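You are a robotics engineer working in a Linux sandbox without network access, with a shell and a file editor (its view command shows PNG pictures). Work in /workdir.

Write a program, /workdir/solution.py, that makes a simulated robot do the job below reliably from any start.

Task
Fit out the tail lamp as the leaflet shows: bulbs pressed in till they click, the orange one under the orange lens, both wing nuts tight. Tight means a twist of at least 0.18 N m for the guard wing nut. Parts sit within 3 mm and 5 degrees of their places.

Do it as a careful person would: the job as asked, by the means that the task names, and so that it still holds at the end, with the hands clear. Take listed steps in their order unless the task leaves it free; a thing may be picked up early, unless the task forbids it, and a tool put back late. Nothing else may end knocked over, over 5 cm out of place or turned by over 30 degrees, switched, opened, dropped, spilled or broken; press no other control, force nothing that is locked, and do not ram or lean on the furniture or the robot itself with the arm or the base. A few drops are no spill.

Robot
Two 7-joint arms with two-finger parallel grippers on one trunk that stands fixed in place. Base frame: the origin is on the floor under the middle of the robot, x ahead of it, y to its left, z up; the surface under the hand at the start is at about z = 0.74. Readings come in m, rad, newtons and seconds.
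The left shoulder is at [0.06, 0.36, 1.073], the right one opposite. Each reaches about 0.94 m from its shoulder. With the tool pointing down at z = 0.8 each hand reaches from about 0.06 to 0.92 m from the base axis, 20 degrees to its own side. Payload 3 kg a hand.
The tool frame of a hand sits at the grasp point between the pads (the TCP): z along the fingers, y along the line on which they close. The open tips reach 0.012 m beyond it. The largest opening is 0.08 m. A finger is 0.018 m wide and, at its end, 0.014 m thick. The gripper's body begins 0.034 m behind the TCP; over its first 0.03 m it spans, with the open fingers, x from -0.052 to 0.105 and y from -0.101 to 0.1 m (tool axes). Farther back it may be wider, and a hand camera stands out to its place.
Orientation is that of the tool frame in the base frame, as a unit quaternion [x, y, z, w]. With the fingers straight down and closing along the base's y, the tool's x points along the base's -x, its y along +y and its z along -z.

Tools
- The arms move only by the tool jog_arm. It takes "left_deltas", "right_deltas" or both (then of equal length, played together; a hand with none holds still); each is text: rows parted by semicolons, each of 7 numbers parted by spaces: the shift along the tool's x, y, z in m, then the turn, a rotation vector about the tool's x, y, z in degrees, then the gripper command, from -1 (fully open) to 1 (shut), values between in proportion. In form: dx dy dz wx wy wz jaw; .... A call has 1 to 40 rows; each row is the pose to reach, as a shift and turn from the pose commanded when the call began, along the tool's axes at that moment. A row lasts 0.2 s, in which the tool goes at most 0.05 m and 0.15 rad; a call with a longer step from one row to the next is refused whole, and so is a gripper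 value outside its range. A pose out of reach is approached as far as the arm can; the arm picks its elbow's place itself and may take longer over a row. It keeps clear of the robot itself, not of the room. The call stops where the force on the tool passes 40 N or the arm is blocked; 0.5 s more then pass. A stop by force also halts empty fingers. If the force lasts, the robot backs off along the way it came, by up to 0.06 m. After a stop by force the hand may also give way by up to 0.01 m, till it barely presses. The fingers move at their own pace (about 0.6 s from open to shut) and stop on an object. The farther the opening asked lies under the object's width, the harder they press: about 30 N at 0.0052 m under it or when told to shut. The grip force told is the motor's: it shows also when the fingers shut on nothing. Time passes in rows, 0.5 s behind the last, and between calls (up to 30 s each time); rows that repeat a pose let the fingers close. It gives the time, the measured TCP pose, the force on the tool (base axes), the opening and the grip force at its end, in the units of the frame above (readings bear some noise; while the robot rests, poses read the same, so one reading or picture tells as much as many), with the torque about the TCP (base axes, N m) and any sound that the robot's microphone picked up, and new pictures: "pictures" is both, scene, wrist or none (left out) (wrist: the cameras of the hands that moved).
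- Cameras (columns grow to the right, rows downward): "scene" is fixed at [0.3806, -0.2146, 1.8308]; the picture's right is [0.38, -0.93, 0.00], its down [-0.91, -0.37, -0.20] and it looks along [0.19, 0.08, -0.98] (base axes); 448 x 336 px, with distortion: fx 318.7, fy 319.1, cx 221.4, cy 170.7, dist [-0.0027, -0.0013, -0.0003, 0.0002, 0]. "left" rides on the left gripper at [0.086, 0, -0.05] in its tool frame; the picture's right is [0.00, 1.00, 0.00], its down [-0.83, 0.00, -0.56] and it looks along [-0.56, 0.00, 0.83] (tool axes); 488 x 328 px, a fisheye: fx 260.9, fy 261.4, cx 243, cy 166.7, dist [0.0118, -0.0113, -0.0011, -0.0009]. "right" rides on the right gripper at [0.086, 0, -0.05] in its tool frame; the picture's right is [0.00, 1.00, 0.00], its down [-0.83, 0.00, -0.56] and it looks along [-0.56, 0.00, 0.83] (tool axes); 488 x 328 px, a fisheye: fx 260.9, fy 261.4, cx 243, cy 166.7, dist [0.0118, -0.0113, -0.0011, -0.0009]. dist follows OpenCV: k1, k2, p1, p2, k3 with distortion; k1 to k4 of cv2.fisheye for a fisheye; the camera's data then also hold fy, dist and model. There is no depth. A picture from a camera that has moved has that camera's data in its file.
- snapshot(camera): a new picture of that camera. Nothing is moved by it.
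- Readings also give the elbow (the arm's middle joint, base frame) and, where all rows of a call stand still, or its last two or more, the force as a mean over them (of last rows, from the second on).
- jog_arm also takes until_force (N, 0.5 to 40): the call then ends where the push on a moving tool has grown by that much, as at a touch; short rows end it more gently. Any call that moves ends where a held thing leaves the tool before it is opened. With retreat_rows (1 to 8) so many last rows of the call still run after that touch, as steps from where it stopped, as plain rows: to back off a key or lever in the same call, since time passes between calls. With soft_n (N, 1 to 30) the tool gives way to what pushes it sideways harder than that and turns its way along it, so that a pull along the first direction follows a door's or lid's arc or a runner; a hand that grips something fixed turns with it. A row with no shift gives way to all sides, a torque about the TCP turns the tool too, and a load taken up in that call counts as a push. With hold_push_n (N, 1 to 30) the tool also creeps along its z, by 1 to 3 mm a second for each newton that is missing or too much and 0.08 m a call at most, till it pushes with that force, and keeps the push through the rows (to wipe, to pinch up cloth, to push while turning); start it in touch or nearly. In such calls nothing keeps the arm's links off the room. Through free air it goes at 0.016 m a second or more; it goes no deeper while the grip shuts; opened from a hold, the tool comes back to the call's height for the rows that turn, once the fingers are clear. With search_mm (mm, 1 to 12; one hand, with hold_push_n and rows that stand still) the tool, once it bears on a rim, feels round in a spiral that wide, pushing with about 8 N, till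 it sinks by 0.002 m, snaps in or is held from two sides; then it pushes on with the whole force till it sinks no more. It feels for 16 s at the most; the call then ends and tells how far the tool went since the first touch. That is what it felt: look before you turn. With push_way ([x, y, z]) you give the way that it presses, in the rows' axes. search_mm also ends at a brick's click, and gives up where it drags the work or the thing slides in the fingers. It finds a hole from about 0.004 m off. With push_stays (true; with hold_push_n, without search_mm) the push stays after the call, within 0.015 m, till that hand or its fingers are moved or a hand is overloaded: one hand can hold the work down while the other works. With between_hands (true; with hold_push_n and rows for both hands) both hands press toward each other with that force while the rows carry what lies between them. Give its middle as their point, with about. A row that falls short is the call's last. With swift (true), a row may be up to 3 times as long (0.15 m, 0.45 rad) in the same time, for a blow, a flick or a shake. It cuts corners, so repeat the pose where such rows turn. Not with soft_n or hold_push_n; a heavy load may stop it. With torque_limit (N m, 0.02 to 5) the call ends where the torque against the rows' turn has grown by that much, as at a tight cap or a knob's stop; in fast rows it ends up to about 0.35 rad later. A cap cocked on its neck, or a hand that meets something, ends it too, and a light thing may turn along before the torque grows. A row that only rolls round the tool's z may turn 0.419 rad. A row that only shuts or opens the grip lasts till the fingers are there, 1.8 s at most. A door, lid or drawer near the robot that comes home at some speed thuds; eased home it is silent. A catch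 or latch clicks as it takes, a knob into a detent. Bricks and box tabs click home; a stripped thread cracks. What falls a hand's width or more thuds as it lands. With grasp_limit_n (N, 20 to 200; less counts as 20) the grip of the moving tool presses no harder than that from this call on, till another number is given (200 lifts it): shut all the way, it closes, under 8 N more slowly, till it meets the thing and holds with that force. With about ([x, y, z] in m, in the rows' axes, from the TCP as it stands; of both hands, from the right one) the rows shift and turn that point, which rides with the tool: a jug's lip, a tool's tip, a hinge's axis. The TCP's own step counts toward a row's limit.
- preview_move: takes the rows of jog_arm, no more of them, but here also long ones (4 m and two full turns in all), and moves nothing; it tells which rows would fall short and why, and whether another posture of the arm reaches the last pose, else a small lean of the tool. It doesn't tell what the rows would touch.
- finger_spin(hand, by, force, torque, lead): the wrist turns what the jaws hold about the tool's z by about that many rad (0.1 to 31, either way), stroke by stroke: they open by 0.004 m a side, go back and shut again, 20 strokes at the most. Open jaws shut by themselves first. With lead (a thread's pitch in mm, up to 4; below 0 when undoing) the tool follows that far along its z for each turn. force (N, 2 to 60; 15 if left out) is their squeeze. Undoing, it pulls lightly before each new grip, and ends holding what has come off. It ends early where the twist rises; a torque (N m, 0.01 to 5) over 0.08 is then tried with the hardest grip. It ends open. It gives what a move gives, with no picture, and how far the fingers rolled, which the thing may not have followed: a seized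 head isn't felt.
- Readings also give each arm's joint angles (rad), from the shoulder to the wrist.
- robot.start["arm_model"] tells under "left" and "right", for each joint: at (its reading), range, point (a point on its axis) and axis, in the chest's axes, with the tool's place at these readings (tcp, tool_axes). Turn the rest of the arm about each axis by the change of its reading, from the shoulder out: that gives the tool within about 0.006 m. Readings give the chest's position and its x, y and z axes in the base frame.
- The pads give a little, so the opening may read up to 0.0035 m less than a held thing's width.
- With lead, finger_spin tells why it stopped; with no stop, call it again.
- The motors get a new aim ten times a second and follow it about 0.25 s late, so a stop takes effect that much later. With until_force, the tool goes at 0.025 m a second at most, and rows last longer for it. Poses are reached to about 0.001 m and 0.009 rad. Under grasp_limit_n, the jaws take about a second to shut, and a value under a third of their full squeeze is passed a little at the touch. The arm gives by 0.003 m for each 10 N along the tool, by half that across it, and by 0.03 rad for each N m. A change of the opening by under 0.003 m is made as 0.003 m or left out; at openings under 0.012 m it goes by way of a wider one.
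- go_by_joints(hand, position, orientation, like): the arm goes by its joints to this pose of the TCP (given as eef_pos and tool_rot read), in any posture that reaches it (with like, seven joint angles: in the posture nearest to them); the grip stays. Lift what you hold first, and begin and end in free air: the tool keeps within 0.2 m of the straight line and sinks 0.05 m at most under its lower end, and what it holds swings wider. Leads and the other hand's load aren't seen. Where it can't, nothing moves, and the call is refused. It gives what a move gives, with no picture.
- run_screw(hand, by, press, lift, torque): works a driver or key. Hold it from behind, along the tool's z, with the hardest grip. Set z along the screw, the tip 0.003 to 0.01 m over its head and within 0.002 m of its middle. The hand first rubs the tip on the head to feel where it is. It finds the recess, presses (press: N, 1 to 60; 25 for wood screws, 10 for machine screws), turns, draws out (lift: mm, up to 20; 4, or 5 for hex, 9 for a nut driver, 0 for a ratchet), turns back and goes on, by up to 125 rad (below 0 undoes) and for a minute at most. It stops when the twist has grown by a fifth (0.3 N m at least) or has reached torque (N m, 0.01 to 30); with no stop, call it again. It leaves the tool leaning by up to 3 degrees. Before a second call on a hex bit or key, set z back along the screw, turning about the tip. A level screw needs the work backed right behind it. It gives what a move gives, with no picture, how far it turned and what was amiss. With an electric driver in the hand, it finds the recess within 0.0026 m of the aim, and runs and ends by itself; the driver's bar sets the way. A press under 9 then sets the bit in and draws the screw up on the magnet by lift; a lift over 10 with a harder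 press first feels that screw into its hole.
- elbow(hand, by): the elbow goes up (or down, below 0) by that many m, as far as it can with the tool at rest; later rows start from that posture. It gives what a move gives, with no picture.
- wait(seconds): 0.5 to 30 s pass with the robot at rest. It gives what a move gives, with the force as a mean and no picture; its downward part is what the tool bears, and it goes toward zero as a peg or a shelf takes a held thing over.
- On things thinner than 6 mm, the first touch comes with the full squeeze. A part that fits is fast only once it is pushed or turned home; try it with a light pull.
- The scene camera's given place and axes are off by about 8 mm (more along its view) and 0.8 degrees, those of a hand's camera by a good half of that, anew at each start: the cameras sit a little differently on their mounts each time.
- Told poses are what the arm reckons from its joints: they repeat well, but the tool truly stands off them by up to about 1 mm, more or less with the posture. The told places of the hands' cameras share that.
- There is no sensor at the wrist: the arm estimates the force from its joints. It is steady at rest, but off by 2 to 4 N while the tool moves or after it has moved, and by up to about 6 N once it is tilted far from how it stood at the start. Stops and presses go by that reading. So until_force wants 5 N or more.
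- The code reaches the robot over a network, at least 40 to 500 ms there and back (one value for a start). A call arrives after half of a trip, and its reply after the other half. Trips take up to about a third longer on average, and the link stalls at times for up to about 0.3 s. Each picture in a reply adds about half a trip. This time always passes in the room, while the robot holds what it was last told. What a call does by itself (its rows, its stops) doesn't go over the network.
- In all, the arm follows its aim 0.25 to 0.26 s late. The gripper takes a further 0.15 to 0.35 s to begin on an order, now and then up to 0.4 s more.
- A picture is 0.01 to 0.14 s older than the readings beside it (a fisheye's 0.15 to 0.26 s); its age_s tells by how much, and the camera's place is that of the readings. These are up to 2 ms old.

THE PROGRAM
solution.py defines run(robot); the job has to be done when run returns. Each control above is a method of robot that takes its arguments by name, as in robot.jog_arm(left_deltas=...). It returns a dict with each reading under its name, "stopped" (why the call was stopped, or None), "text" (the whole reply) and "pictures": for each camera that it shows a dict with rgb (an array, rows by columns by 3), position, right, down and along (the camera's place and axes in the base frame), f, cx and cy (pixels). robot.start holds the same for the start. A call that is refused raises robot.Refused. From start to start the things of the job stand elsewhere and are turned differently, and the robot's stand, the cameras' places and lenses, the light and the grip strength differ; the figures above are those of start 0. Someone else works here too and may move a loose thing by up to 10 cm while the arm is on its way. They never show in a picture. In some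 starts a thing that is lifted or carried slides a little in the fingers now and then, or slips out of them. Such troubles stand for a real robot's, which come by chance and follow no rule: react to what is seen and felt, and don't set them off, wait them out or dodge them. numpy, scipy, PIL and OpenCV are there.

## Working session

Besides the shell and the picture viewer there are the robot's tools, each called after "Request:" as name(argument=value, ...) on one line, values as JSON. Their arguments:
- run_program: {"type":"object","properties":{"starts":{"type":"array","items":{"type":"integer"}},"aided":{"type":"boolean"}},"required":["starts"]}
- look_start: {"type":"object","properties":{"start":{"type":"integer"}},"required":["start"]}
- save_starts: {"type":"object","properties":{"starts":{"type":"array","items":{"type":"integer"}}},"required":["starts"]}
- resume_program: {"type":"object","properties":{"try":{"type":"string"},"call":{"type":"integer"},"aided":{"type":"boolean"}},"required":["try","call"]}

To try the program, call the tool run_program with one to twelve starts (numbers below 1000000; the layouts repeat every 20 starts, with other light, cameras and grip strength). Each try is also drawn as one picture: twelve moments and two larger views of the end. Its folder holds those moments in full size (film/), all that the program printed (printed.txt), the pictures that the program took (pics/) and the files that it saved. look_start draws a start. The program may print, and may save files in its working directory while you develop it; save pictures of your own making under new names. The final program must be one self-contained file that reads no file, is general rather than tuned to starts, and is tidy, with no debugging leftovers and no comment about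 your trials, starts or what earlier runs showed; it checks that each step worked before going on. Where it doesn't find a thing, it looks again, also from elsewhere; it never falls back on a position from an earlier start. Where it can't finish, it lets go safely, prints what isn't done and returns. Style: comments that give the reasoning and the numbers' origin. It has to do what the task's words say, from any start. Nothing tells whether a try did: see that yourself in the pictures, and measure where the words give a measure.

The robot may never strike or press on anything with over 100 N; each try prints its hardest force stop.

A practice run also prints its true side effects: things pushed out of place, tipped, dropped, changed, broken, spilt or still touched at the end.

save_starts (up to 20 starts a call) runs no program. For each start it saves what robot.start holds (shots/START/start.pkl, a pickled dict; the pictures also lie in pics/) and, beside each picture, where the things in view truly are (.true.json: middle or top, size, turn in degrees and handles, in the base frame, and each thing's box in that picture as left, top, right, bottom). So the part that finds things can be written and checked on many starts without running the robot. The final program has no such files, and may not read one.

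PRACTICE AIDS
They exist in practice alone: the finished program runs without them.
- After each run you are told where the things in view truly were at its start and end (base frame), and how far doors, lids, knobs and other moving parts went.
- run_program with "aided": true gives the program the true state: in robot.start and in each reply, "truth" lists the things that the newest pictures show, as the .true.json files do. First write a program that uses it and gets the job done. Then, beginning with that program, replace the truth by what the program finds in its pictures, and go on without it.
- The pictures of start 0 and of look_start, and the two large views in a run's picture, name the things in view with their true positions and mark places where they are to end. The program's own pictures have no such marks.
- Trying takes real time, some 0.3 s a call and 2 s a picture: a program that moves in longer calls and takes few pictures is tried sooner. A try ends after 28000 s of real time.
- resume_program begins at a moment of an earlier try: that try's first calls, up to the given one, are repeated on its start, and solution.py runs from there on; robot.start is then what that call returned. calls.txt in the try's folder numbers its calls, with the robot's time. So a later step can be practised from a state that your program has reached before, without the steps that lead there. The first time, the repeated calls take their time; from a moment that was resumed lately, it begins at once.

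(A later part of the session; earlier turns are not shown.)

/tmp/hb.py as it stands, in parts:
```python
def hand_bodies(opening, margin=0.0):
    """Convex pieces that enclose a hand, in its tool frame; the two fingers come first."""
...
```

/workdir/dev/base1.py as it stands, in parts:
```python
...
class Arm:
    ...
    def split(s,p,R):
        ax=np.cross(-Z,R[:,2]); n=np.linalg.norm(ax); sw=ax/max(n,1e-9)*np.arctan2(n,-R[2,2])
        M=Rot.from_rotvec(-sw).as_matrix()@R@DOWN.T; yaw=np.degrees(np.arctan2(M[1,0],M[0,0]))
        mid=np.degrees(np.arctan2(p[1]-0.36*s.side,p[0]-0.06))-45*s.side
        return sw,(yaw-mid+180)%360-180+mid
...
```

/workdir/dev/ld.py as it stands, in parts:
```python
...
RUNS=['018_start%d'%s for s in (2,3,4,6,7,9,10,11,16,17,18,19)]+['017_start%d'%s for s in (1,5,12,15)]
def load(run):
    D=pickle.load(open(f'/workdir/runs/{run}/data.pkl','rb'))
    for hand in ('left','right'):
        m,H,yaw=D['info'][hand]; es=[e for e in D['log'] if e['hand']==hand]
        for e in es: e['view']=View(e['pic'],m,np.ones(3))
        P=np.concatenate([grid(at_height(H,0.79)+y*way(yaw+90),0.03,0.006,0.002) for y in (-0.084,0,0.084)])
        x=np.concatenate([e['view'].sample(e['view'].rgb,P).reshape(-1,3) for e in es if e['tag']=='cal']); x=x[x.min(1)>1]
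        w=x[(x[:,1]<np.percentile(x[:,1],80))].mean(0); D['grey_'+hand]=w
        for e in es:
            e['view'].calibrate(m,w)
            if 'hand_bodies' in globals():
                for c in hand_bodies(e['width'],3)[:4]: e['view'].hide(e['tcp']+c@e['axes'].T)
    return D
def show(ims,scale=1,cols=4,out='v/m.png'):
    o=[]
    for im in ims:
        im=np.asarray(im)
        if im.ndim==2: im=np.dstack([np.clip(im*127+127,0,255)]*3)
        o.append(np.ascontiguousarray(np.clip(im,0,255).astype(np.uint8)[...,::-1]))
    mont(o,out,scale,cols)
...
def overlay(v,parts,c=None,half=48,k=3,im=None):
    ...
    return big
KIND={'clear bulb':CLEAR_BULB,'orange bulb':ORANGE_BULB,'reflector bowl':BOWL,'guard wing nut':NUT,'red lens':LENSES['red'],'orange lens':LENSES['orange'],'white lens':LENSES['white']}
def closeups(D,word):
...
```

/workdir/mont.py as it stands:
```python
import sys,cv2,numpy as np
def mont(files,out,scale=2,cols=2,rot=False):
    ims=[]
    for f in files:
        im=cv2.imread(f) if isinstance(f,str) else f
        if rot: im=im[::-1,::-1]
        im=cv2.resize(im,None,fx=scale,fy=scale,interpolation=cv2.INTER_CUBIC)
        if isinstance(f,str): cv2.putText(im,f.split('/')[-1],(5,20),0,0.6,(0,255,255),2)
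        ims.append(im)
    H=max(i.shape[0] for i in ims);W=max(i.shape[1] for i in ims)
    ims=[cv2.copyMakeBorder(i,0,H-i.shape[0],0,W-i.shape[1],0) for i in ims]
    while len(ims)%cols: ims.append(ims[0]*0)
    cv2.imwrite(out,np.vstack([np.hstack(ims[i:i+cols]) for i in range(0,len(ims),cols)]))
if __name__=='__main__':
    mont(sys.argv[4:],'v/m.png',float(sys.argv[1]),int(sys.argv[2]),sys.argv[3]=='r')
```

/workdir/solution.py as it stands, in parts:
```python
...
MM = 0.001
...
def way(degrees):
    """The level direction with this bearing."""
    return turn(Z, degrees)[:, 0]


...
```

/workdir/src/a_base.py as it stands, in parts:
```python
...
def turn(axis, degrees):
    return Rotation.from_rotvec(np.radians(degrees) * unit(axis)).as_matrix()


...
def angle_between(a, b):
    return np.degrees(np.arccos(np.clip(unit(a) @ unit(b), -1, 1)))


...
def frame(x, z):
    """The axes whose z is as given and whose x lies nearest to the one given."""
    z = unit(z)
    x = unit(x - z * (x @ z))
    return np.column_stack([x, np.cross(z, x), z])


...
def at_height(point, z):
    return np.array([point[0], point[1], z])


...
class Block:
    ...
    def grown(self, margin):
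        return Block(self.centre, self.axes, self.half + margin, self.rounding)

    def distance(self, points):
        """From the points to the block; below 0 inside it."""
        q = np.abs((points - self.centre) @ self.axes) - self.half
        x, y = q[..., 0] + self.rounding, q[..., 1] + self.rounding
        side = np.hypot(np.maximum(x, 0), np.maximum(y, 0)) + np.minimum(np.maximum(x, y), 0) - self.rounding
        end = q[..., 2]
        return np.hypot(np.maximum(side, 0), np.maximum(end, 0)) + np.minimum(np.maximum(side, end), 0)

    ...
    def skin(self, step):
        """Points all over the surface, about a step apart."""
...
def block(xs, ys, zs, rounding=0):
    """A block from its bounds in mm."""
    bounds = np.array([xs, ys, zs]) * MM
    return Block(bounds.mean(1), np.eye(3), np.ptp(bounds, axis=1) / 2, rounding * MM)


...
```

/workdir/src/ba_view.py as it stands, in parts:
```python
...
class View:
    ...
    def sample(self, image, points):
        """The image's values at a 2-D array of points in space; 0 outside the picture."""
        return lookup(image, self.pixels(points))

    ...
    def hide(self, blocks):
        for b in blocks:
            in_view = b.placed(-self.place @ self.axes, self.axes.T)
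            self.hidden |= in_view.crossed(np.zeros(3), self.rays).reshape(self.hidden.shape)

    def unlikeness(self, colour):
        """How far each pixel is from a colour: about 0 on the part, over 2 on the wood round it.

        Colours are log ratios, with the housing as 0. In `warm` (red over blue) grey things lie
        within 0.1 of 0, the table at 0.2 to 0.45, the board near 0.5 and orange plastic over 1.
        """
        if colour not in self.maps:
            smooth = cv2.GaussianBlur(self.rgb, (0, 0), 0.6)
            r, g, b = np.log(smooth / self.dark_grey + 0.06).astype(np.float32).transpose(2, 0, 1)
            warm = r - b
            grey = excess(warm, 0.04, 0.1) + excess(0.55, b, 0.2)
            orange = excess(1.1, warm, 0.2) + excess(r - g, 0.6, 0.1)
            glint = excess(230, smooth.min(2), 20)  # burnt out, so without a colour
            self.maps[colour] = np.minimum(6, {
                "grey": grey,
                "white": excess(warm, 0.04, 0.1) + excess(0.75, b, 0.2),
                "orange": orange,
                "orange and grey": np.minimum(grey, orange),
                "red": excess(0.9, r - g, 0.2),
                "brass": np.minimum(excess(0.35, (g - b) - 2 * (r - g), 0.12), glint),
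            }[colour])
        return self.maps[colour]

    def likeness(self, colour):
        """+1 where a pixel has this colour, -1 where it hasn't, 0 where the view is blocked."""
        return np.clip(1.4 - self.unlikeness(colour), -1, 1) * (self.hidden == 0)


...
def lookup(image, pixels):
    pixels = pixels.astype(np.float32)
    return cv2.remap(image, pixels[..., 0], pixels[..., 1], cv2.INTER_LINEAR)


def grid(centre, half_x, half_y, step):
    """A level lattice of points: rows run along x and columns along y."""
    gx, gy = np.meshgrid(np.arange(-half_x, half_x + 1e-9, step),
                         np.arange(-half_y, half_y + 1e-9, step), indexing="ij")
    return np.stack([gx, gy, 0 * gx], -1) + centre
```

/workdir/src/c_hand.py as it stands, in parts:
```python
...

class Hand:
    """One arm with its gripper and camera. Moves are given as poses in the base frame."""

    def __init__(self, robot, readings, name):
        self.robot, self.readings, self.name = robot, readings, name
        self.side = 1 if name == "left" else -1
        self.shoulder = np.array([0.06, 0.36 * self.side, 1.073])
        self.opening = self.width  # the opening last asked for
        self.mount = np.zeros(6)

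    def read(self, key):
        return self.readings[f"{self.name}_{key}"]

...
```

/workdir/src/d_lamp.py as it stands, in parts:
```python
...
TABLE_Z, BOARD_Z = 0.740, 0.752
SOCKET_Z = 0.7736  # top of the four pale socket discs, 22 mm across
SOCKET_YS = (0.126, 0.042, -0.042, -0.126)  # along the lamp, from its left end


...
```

View /workdir/v/m.png

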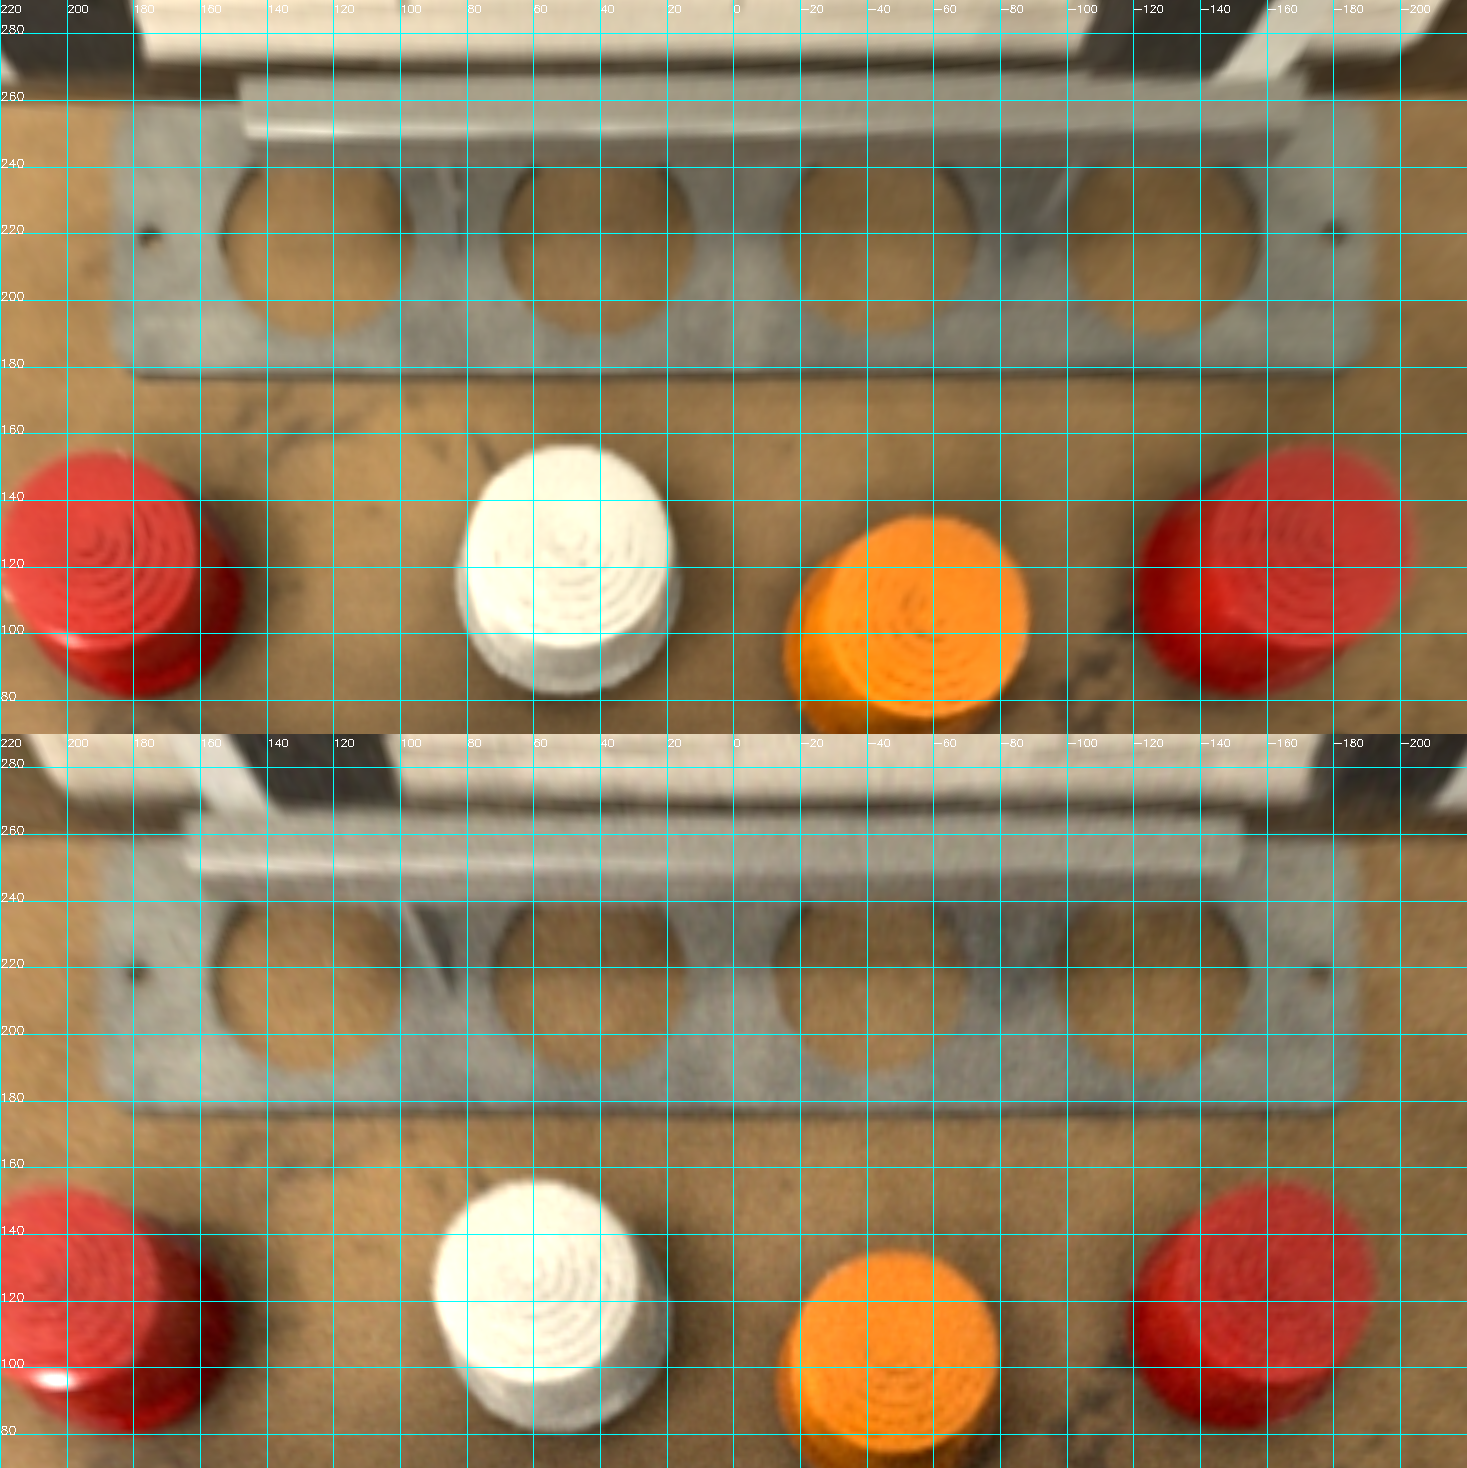

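```bash
cd /workdir && cat > src/bb_parts.py <<'E'
# ------------------------------------------------------------------------------------------------
# The parts' shapes (in mm, measured from pictures and with the fingers), and their fit to pictures
# ------------------------------------------------------------------------------------------------

SOCKET_YS = (0.126, 0.042, -0.042, -0.126)  # along the lamp, from its left end
STUD_Y = 0.177


def turned(*rings, y=0):
    """The corners of a round body, from (radius, height) pairs."""
    circle = np.exp(2j * np.pi * np.arange(32) / 32)
    return np.array([(r * c.real, y + r * c.imag, z) for r, z in rings for c in circle]) * MM


def box(xs, ys, zs):
    return np.array(list(product(xs, ys, zs)), float) * MM


def wing(side):
    edge = ((6, -8.5), (11.7, -4.5), (16, 2.3), (15.2, 7.3), (12.6, 9.5), (8, 6.8), (5.1, 0))
    return np.array([(side * x, y, z) for x, z in edge for y in (-1.5, 1.5)]) * MM


def guard_pieces():
    """Plate, holes and bar. Long pieces are cut up, since a fisheye bends their edges."""
    plate = [box((-40, 40), (y, y + 44), (-19, -17)) for y in range(-176, 176, 44)]
    ends = [np.vstack([turned((12, -19), (12, -17), y=y) + [x, 0, 0] for x in (-0.028, 0.028)]) for y in (-176, 176)]
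    holes = [turned((29.3, -18), y=y / MM) for y in SOCKET_YS]
    bar = [box((-7, 7), (y, y + 40), (13, 19)) for y in range(-140, 140, 40)]
    return [(c, 1) for c in plate + ends] + [(c, 0) for c in holes] + [(c, 1) for c in bar]


@dataclass(eq=False)
class Kind:
    """A kind of part. Its frame has its origin in its middle and z up as it sits in the lamp."""
    name: str
    count: int
    colour: str  # of its outline
    mark: str  # the colour that tells it from other kinds
    pieces: list  # convex bodies, as (corners, 1), and holes through those before, as (corners, 0)
    blocks: list  # what the hands must keep clear of
    rests: list  # how it can lie: (axes, height of its middle over the surface)
    yaws: range  # the turns at which it is looked for
    jolts: list  # turns in its own frame that lead from one likely wrong fit to the right one


def bulb_kind(name, count, colour, mark):
    glass = turned((7.5, -7), (9.8, -3), (10, 0), (10, 14), (8.9, 18.5), (5.2, 22), (0, 23))
    pieces = [(box((-7.5, 7.5), (-1.7, 1.7), (-23, -12)), 1), (turned((10, -12.5), (10, -7)), 1), (glass, 1)]
    blocks = [block((-10, 10), (-10, 10), (-12.5, 22), 10), block((-7, 7), (-7, 7), (-23, -12), 7)]
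    jolts = [turn(X, 180), turn(Z, 60), turn(Z, -60), turn(X, 180) @ turn(Z, 90), turn(X, 25), turn(X, -25)]
    return Kind(name, count, colour, mark, pieces, blocks, [(turn(Y, 90), 0.010)], range(0, 360, 20), jolts)


def round_kind(name, count, colour, pieces, blocks, height):
    jolts = [turn(way(b), 16) for b in range(0, 360, 90)]
    return Kind(name, count, colour, colour, pieces, blocks, [(np.eye(3), height)], range(1), jolts)


def lens_kind(colour, count):
    pieces = [(turned((28.5, -15.5), (28.5, -9), (26, 11.5), (14, 14.6), (0, 15.5)), 1),
              (turned((33, -10), (33, -8)), 1)]
    blocks = [block((-28.5, 28.5), (-28.5, 28.5), (-15.5, 15.5), 28.5), block((-33, 33), (-33, 33), (-10, -8), 33)]
    return round_kind(f"{colour} lens", count, colour, pieces, blocks, 0.0155)


CLEAR_BULB = bulb_kind("clear bulb", 3, "grey", "grey")
ORANGE_BULB = bulb_kind("orange bulb", 1, "orange and grey", "orange")
ORANGE_LENS, RED_LENS, WHITE_LENS = lens_kind("orange", 1), lens_kind("red", 2), lens_kind("white", 1)
# A bowl's outer wall mirrors the wood, so only its mouth and the hole in its floor show.
BOWL = round_kind("bowl", 4, "grey", [(turned((29, 11)), 1), (turned((11.5, -9)), 0)],
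                  [block((-29, 29), (-29, 29), (-11, 11), 29)], 0.011)
GUARD = Kind("guard", 1, "grey", "grey", guard_pieces(),
             [block((-40, 40), (-188, 188), (-19, -17), 12), block((-7, 7), (-140, 140), (-17, 19))],
             [(np.eye(3), 0.019)], range(-90, 90, 3), [])
# A nut lies on its body and one wing tip, rolled by 18 degrees, or stands on its base.
NUT = Kind("wing nut", 2, "brass", "brass", [(turned((6.9, -9.5), (6.9, 0)), 1), (wing(1), 1), (wing(-1), 1)],
           [block((-7, 7), (-7, 7), (-9.5, 0), 7), block((-16, 16), (-1.5, 1.5), (-5, 9.5))],
           [(turn(X, 90) @ turn(Z, roll), 0.007) for roll in (-18, 18)] + [(np.eye(3), 0.0095)], range(0, 360, 20),
           [turn(Z, 36), turn(Z, -36), turn(X, 45), turn(X, -45), turn(Y, 45), turn(Y, -45), turn(X, 90),
            turn(X, -90), turn(Z, 90)])
KINDS = (RED_LENS, ORANGE_LENS, GUARD, WHITE_LENS, BOWL, ORANGE_BULB, CLEAR_BULB, NUT)  # the plainest first


@dataclass(eq=False)
class Part:
    kind: Kind
    centre: np.ndarray
    axes: np.ndarray
    match: float = 0.0  # how well the pictures bear out its outline, 0 to 1

    def at(self, local):
        return self.centre + np.asarray(local) @ self.axes.T

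    def placed(self, origin, axes):
        return Part(self.kind, origin + axes @ self.centre, axes @ self.axes, self.match)

    def within(self, origin, axes):
        """The same part, told in another frame."""
        return self.placed(-origin @ axes, axes.T)

    @property
    def blocks(self):
        return [b.placed(self.centre, self.axes) for b in self.kind.blocks]

    @property
    def tilt(self):
        return angle_between(self.axes[:, 2], Z)

    def draw(self, shape, to_pixels):
        canvas = np.zeros(shape, np.uint8)
        for corners, solid in self.kind.pieces:
            hull = cv2.convexHull(np.round(to_pixels(self.at(corners)) * 16).astype(np.int32))
            cv2.fillConvexPoly(canvas, hull, solid, shift=4)
        return canvas

    def silhouette(self, view):
        return self.draw(view.hidden.shape, view.pixels)

    def outline(self, view):
        """Points on the part's outline as this view sees it, with their outward normals in the picture."""
        points, normals = [], []
        for corners, solid in self.kind.pieces:
            corners = self.at(corners)
            uv = view.pixels(corners)
            ring = cv2.convexHull(uv.astype(np.float32), returnPoints=False)[:, 0]
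            ring = np.append(ring, ring[0])
            sides = np.diff(uv[ring], axis=0)
            lengths = np.linalg.norm(sides, axis=1) + 1e-9
            along = np.append(0, np.cumsum(lengths))
            where = np.interp(np.arange(0, along[-1] - 1e-6, 2), along, np.arange(len(ring)))
            side, share = where.astype(int), (where % 1)[:, None]
            points.append(corners[ring[side]] * (1 - share) + corners[ring[side + 1]] * share)
            normals.append((sides / lengths[:, None])[side, ::-1] * [1, -1] * (1 if solid else -1))
        points, normals = np.concatenate(points), np.concatenate(normals)
        across = view.pixels(points)[:, None] + normals[:, None] * np.array([[-1.5], [2.5]])
        inside, outside = lookup(self.silhouette(view).astype(np.float32), across).T
        keep = (inside > 0.5) & (outside < 0.5)
        return points[keep], normals[keep]

    def edges(self, view, reach):
        """The visible outline points, their normals, and where along these the picture's edge lies.

        Gives that distance in pixels and the edge's strength from 0 to 1.
        """
        points, normals = self.outline(view)
        steps = np.arange(-reach - 2, reach + 2.01, 0.25)
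        across = view.pixels(points)[:, None] + normals[:, None] * steps[:, None]
        seen = lookup(1 - view.hidden, across[:, np.abs(steps) <= 2]).all(1)
        if not seen.any():
            return points[seen], normals[seen], np.zeros(0), np.zeros(0)
        profile = cv2.GaussianBlur(lookup(view.unlikeness(self.kind.colour), across[seen]), (0, 1), 2.0)
        rise = (profile[:, 12:-4] - profile[:, 4:-12]) * (1 - 0.3 * (steps[8:-8] / reach) ** 2)
        return points[seen], normals[seen], steps[8 + rise.argmax(1)], np.clip(rise.max(1) / 1.5 - 0.2, 0, 1)

    def visible(self, view):
        """The share of the part that lies in the picture and is not hidden."""
        corners = self.at(np.vstack([corners for corners, _ in self.kind.pieces]))
        return view.sample(1 - view.hidden, corners[None]).mean()

    def agreement(self, views):
        """The share of the visible outline that lies on an edge of the part's colour."""
        miss, strength = np.hstack([self.edges(view, 4)[2:] for view in views])
        return np.sum(np.exp(-((miss - 0.3) / 1.6) ** 2) * (strength > 0.25)) / max(len(miss), 20)

    def filled(self, views):
        """+1 if the part's colour fills its silhouette, -1 if there is none of it."""
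        values = np.concatenate([view.likeness(self.kind.colour)[self.silhouette(view) > view.hidden] for view in views])
        return values.sum() / max(len(values), 1)


def refine(part, views, slack=(0.02, 0.02, 0.02, 30, 30, 30), frame_axes=np.eye(3)):
    """Shifts and turns the part till its outline lies on the edges of its colour in all views.

    `slack` is how far it may be off along and about the frame's axes (m, degrees). One more unknown,
    an even swelling of the outline, keeps blur from being mistaken for nearness.
    """
    stiff = np.diag(np.r_[slack[:3], np.radians(slack[3:]), 0.1] ** -2.0)
    so_far = np.zeros(7)
    size = np.ptp(views[0].pixels(part.at(part.kind.pieces[-1][0])), axis=0).max()
    for reach in np.geomspace(np.clip(size / 7, 5, 16), 2, 7).round().tolist() + [2]:
        rows, misses, weights = [], [], []
        for view in views:
            points, normals, miss, strength = part.edges(view, reach)
            nudges = [np.broadcast_to(a, points.shape) for a in frame_axes.T]
            nudges += [np.cross(a, points - part.centre) for a in frame_axes.T]
            motion = (view.pixels(points + 1e-5 * np.array(nudges)) - view.pixels(points)) / 1e-5
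            rows.append(np.column_stack([*(motion * normals).sum(2), np.ones(len(points))]))
            misses.append(miss - so_far[6])
            weights.append(strength / (1 + (misses[-1] / (0.4 * reach)) ** 2))
        rows, misses, weights = np.concatenate(rows), np.concatenate(misses), np.concatenate(weights)
        step = np.linalg.solve(rows.T * weights @ rows + stiff, rows.T * weights @ misses - stiff @ so_far)
        so_far += step
        spin = Rotation.from_rotvec(frame_axes @ step[3:6]).as_matrix()
        part = Part(part.kind, part.centre + frame_axes @ step[:3], spin @ part.axes)
    part.match = part.agreement(views)
    return part


def settle(part, views):
    """Refines from the given pose, and from poses that are easily mistaken for the one found."""
    slack = (0.02, 0.02, 0.02, 30, 30, 30) if len(views) > 1 else (0.02, 0.02, 0.001, 5, 5, 30)
    best = refine(part, views, slack)
    bulk = np.vstack([corners for corners, _ in part.kind.pieces]).mean(0)
    for jolt in part.kind.jolts:
        if best.match < 0.85:
            axes = best.axes @ jolt
            other = refine(Part(part.kind, best.at(bulk) - axes @ bulk, axes), views, slack)
            best = other if other.match > best.match else best
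    return best


E
python - <<'E'
s=open('/workdir/src/ba_view.py').read()
s=s.replace('''    pixels = pixels.astype(np.float32)
    return cv2.remap''','''    if pixels.size == 0:
        return np.zeros(pixels.shape[:-1], image.dtype)
    pixels = pixels.astype(np.float32)
    return cv2.remap''')
open('/workdir/src/ba_view.py','w').write(s)
s=open('/workdir/src/d_lamp.py').read()
s=s.replace("SOCKET_YS = (0.126, 0.042, -0.042, -0.126)  # along the lamp, from its left end\n","")
open('/workdir/src/d_lamp.py','w').write(s)
s=open('/workdir/dev/ld.py').read()
s=s.replace("""            if 'hand_bodies' in globals():
                for c in hand_bodies(e['width'],3)[:4]: e['view'].hide(e['tcp']+c@e['axes'].T)
""","""            if mask: e['view'].hide([b.grown(0.002).placed(e['tcp'],e['axes']) for b in finger_blocks(e['width'])+BODY_BLOCKS[:1]])
""").replace("def load(run):","def load(run,mask=True):")
s=s.replace("LENSES['red']","RED_LENS").replace("LENSES['orange']","ORANGE_LENS").replace("LENSES['white']","WHITE_LENS,'lamp guard':GUARD")
open('/workdir/dev/ld.py','w').write(s)
s=open('/workdir/src/c_hand.py').read()
s=s.replace('''

class Hand:''','''
# The hand's shape in its tool frame: the gripper's body, a bracket, the camera and the wrist.
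BODY_BLOCKS = [block((-20, 20), (-102, 102), (-110, -34)), block((-52, -20), (-16, 16), (-80, -45)),
               block((20, 112), (-13, 13), (-85, -50)), block((-48, 48), (-48, 48), (-230, -110), 48)]


def finger_blocks(opening):
    """Both fingers in the tool frame; each slants outward from its pad up to the body."""
    w = opening / MM / 2
    return [block((-x, x), (side * (w + inner), side * (w + outer)), zs) for side in (1, -1)
            for x, inner, outer, zs in ((9, 0, 14, (-8, 12)), (10, 3, 20, (-17, -8)), (11, 6, 27, (-34, -17)))]


class Hand:''',1)
open('/workdir/src/c_hand.py','w').write(s)
E
cat > src/e_bench.py <<'E'
# ------------------------------------------------------------------------------------------------
# The bench: what is fixed round the lamp, and where the parts were last seen
# ------------------------------------------------------------------------------------------------

# Blocks in the lamp's frame (x away from the robot, y to its left, z from the floor).
TABLE = block((-900, 900), (-900, 900), (700, 740))
BOARD = block((-58.5, 260), (-398, 398), (740, 752))
HOUSING = block((-45, 45), (-191, 191), (752, 790), 12)
LABEL_STRIP = block((-57, 46), (-193, 193), (752, 755))
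GROMMET = block((-9, 9), (185, 204), (755, 780))
STUDS = [block((-3, 3), (y - 3, y + 3), (790, 812), 3) for y in (STUD_Y / MM, -STUD_Y / MM)]
HOLDERS = [block((x - 9, x + 9), (y - 14, y + 14), (752, 764)) for x in (-13, 46.5) for y in (249.5, 309)]
PEGS = [block((119, 124), (y - 2.5, y + 2.5), (752, 760), 2.5) for y in (249, 314)]
LEAFLET = block((-2, 10), (-213, 213), (0, 310)).placed(np.array([0.283, 0, TABLE_Z]), turn(Y, 30))

GOOD_MATCH = 0.5  # right fits come to 0.6 to 0.95, wrong ones to under 0.45


class Bench:
    def __init__(self, lamp):
        self.lamp = lamp
        self.loose, self.fitted = [], []
        self.ground = lamp.place([TABLE, BOARD])
        self.fixed = lamp.place([*HOLDERS, *PEGS, LEAFLET])

    def surface(self, points):
        """The height of the table or the board under these points."""
        return np.where(self.ground[1].distance(np.asarray(points) * [1, 1, 0] + Z * 0.746) < 0, BOARD_Z, TABLE_Z)

    def lamp_blocks(self):
        return self.lamp.place([HOUSING, LABEL_STRIP, GROMMET, *STUDS]) + [b for p in self.fitted for b in p.blocks]

    def obstacles(self, but=()):
        return self.fixed + self.lamp_blocks() + [b for p in self.loose if p not in but for b in p.blocks]

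    def missing(self, kind):
        return kind.count - sum(p.kind is kind for p in self.loose + self.fitted)

    def update(self, views, middle, half):
        """Brings what is known of the loose parts up to date, in a square round this point."""
        for view in views:
            view.hide([b.grown(2 * MM) for b in self.lamp_blocks() + self.fixed[-1:]])
        for part in sorted(self.loose, key=lambda p: KINDS.index(p.kind)):
            clear = best_views(part, views)
            if clear and np.abs(part.centre - middle)[:2].max() < half:
                self.loose.remove(part)
                fresh = settle(part, clear)
                if not self.accept(fresh, clear):
                    continue
                part = fresh
            cover(part, views)
        for kind in KINDS:
            for guess in self.guesses(kind, views, middle, half + 0.1) if self.missing(kind) else ():
                clear = best_views(guess, views)
                if self.missing(kind) and clear and guess.filled(clear) > -0.3:
                    part = settle(guess, clear)
                    if self.accept(part, clear):
                        cover(part, views)

    def accept(self, part, views):
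        """Takes the part as seen, if it fits the pictures and lies on the bench, not in or over it."""
        lowest = min(b.skin(0.02)[:, 2].min() for b in part.blocks)
        if part.match > GOOD_MATCH and part.filled(views) > 0.2 and TABLE_Z - 0.008 < lowest < BOARD_Z + 0.02:
            self.loose.append(part)
        return part in self.loose

    def guesses(self, kind, views, middle, half, step=2.5 * MM):
        """Likely poses of this kind: where its shape from above best fits a map of its colour."""
        points = grid(at_height(middle, 0), min(half, 0.32), half, step)
        points[..., 2] = self.surface(points)
        shown = kind.rests[0][1] + np.vstack([corners for corners, _ in kind.pieces])[:, 2].mean() * kind.rests[0][0][2, 2]
        colour = np.array([view.sample(view.likeness(kind.mark), points + Z * shown) for view in views])
        evidence = colour.sum(0) / np.maximum(1, (colour != 0).sum(0)).astype(np.float32)
        poses = [(turn(Z, yaw) @ axes, height) for axes, height in kind.rests for yaw in kind.yaws]
        reach = int(max(np.linalg.norm(corners, axis=1).max() for corners, _ in kind.pieces) / step) + 4
        scores = []
        for axes, _ in poses:
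            shape = Part(kind, np.zeros(3), axes).draw((2 * reach + 1,) * 2, lambda p: p[:, 1::-1] / step + reach)
            rim = cv2.dilate(shape, np.ones((7, 7), np.uint8)) - cv2.dilate(shape, np.ones((3, 3), np.uint8))
            template = 0.7 * shape / shape.sum() - 0.3 * rim / rim.sum()
            scores.append(cv2.filter2D(evidence, -1, template, borderType=cv2.BORDER_CONSTANT))
        score, which = np.max(scores, 0), np.argmax(scores, 0)
        for _ in range(kind.count + 4):
            cell = np.unravel_index(score.argmax(), score.shape)
            if score[cell] < 0.2:
                return
            axes, height = poses[which[cell]]
            yield Part(kind, points[cell] + Z * height, axes)
            score[np.linalg.norm(points - points[cell], axis=-1) < 0.6 * reach * step] = -1


def best_views(part, views):
    """The two nearest views that show most of the part."""
    enough = 0.45 if part.kind is GUARD else 0.7
    clear = [view for view in views if part.visible(view) > enough]
    return sorted(clear, key=lambda view: np.linalg.norm(view.place - part.centre))[:2]


def cover(part, views):
    """Hides a part that is accounted for, so that it isn't taken for something else."""
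    for view in views:
        if part.visible(view) > 0:
            view.hidden |= cv2.dilate(part.silhouette(view), np.ones((3, 3), np.uint8))


E
cat >> src/d_lamp.py <<'E'
@dataclass
class Lamp:
    """The lamp's frame, with its origin on the floor under the middle of the socket row."""
    middle: np.ndarray
    yaw: float

    @property
    def axes(self):
        return turn(Z, self.yaw)

    def at(self, x, y, z):
        return at_height(self.middle, 0) + self.axes @ [x, y, z]

    def place(self, blocks):
        return [b.placed(self.at(0, 0, 0), self.axes) for b in blocks]


E
cat > t1.py <<'E'
exec(open('dev/ld.py').read())
ims=[]
for r in RUNS[int(sys.argv[1]):int(sys.argv[2])]:
    D=load(r); m,H,yaw=D['info']['left']; b=Bench(Lamp(H,yaw)); t0=time.time()
    views=[e['view'] for e in D['log'] if e['tag']=='survey']
    b.update(views,b.lamp.at(0,0,0),0.5)
    T=[t for e in D['log'] if e['tag']=='survey' for t in e['truth'] if t['name'] in KIND]
    s=''
    for p in b.loose:
        d=min([np.linalg.norm(p.centre-t['centre']) for t in T if KIND[t['name']] is p.kind] or [9])
        s+=' %s %.0f/%.2f%s'%(p.kind.name[0]+p.kind.name.split()[-1][:2],d*1000,p.match,' !!!' if d>0.008 else '')
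    print(r,'%.1fs'%(time.time()-t0),s,'MISSING',[k.name for k in KINDS if b.missing(k)])
    if len(sys.argv)>3: show([overlay(v,b.loose,None,0,1) for v in views]+[v.likeness('grey') for v in views],1,4)
E
python t1.py 0 16
```

```text
018_start2 2.9s  rle 2/0.85 rle 1/0.86 ole 4/0.84 ggu 2/0.76 wle 2/0.83 bbo 1/0.95 bbo 2/0.96 bbo 2/0.91 obu 12/0.57 !!! cbu 2/0.94 cbu 2/0.94 cbu 1/0.91 wnu 2/0.87 wnu 2/0.87 MISSING ['bowl']
018_start3 2.6s  rle 1/0.86 rle 2/0.86 ole 10/0.82 !!! ggu 2/0.76 wle 5/0.85 bbo 2/0.95 bbo 2/0.93 bbo 4/0.96 obu 2/0.72 cbu 1/0.88 cbu 1/0.93 cbu 1/0.90 wnu 2/0.87 wnu 2/0.91 MISSING ['bowl']
018_start4 2.8s  rle 2/0.85 rle 1/0.86 ole 6/0.84 ggu 2/0.76 wle 3/0.83 bbo 0/0.94 bbo 3/0.89 bbo 1/0.89 obu 5/0.90 cbu 1/0.93 cbu 1/0.91 cbu 2/0.89 wnu 3/0.85 wnu 7/0.87 MISSING ['bowl']
018_start6 3.0s  rle 1/0.81 rle 1/0.87 ole 6/0.82 ggu 1/0.74 wle 4/0.81 bbo 4/0.98 bbo 2/0.92 obu 2/0.80 cbu 1/0.83 cbu 2/0.92 cbu 2/0.82 wnu 2/0.89 wnu 1/0.90 MISSING ['bowl']
018_start7 2.8s  rle 1/0.83 rle 2/0.85 ole 7/0.85 ggu 2/0.81 wle 3/0.84 bbo 1/0.88 bbo 1/0.90 obu 5/0.82 cbu 2/0.90 cbu 2/0.87 cbu 2/0.90 wnu 4/0.87 wnu 1/0.87 MISSING ['bowl']
018_start9 3.1s  rle 1/0.84 rle 2/0.83 ole 8/0.86 ggu 0/0.78 wle 3/0.85 bbo 2/0.91 bbo 2/0.95 bbo 1/0.91 obu 15/0.52 !!! cbu 3/0.82 cbu 4/0.87 cbu 2/0.80 wnu 6/0.76 MISSING ['bowl', 'wing nut']
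018_start10 3.1s  rle 2/0.85 rle 2/0.80 ole 9/0.80 !!! ggu 1/0.73 wle 4/0.80 bbo 1/0.95 bbo 3/0.86 bbo 1/0.90 obu 1/0.75 cbu 1/0.94 cbu 1/0.87 cbu 2/0.85 wnu 2/0.94 wnu 2/0.90 MISSING ['bowl']
018_start11 3.3s  rle 3/0.85 rle 1/0.85 ole 7/0.73 ggu 5/0.66 wle 5/0.83 bbo 3/0.94 bbo 1/0.92 bbo 2/0.86 obu 5/0.63 cbu 2/0.83 cbu 2/0.85 cbu 4/0.86 wnu 5/0.93 wnu 2/0.76 MISSING ['bowl']
018_start16 3.1s  rle 2/0.78 rle 0/0.83 ole 7/0.86 ggu 1/0.77 wle 5/0.81 bbo 5/0.87 bbo 1/0.87 bbo 1/0.91 bbo 2/0.95 obu 4/0.69 cbu 2/0.76 cbu 1/0.85 cbu 1/0.87 wnu 2/0.87 MISSING ['wing nut']
018_start17 3.0s  rle 0/0.85 rle 1/0.84 ole 5/0.86 ggu 2/0.81 wle 3/0.81 bbo 1/0.92 bbo 2/0.87 bbo 1/0.93 obu 9/0.56 !!! cbu 1/0.88 cbu 2/0.92 cbu 1/0.84 wnu 3/0.85 wnu 3/0.62 MISSING ['bowl']
018_start18 3.0s  rle 1/0.86 rle 0/0.83 ole 4/0.84 ggu 1/0.76 wle 2/0.87 bbo 0/0.90 bbo 3/0.85 bbo 1/0.92 bbo 2/0.91 obu 4/0.72 cbu 2/0.85 cbu 4/0.80 cbu 4/0.85 wnu 1/0.87 wnu 1/0.92 MISSING []
018_start19 2.8s  rle 1/0.85 rle 1/0.85 ole 6/0.87 ggu 1/0.80 wle 2/0.84 bbo 2/0.94 bbo 2/0.91 obu 2/0.86 cbu 2/0.87 cbu 2/0.88 cbu 1/0.87 wnu 2/0.87 wnu 1/0.86 MISSING ['bowl']
017_start1 3.2s  rle 5/0.78 rle 1/0.70 ole 4/0.86 ggu 2/0.73 wle 2/0.84 bbo 2/0.86 bbo 2/0.89 bbo 3/0.92 bbo 1/0.73 obu 11/0.68 !!! cbu 0/0.81 cbu 2/0.82 cbu 2/0.82 wnu 3/0.87 wnu 1/0.79 MISSING []
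017_start5 2.9s  rle 1/0.85 rle 1/0.70 ole 5/0.83 ggu 2/0.76 wle 4/0.85 bbo 4/0.91 bbo 6/0.94 bbo 3/0.92 obu 2/0.71 cbu 6/0.86 cbu 4/0.79 cbu 4/0.85 wnu 2/0.82 wnu 2/0.88 MISSING ['bowl']
017_start12 3.0s  rle 1/0.82 rle 1/0.83 ole 4/0.82 ggu 2/0.74 wle 2/0.82 bbo 5/0.87 bbo 0/0.97 bbo 1/0.94 bbo 2/0.90 obu 8/0.62 cbu 1/0.88 cbu 1/0.95 cbu 588/0.89 !!! wnu 4/0.84 wnu 1/0.79 MISSING []
017_start15 3.0s  rle 2/0.85 rle 3/0.85 ole 6/0.86 ggu 1/0.76 wle 4/0.86 bbo 1/0.92 bbo 4/0.94 obu 3/0.75 cbu 0/0.92 cbu 1/0.93 cbu 2/0.87 wnu 7/0.84 wnu 3/0.90 MISSING ['bowl']
```

```bash
cd /workdir && sed -i "s/+\[v.likeness('grey') for v in views\]/+[v.likeness('grey') for v in views[4:]]+[1-v.unlikeness('orange')\/3 for v in views[:4]]/" t1.py && python t1.py 5 6 v
```

```text
018_start9 2.9s  rle 1/0.84 rle 2/0.83 ole 8/0.86 ggu 0/0.78 wle 3/0.85 bbo 2/0.91 bbo 2/0.95 bbo 1/0.91 obu 15/0.52 !!! cbu 3/0.82 cbu 4/0.87 cbu 2/0.80 wnu 6/0.76 MISSING ['bowl', 'wing nut']
```

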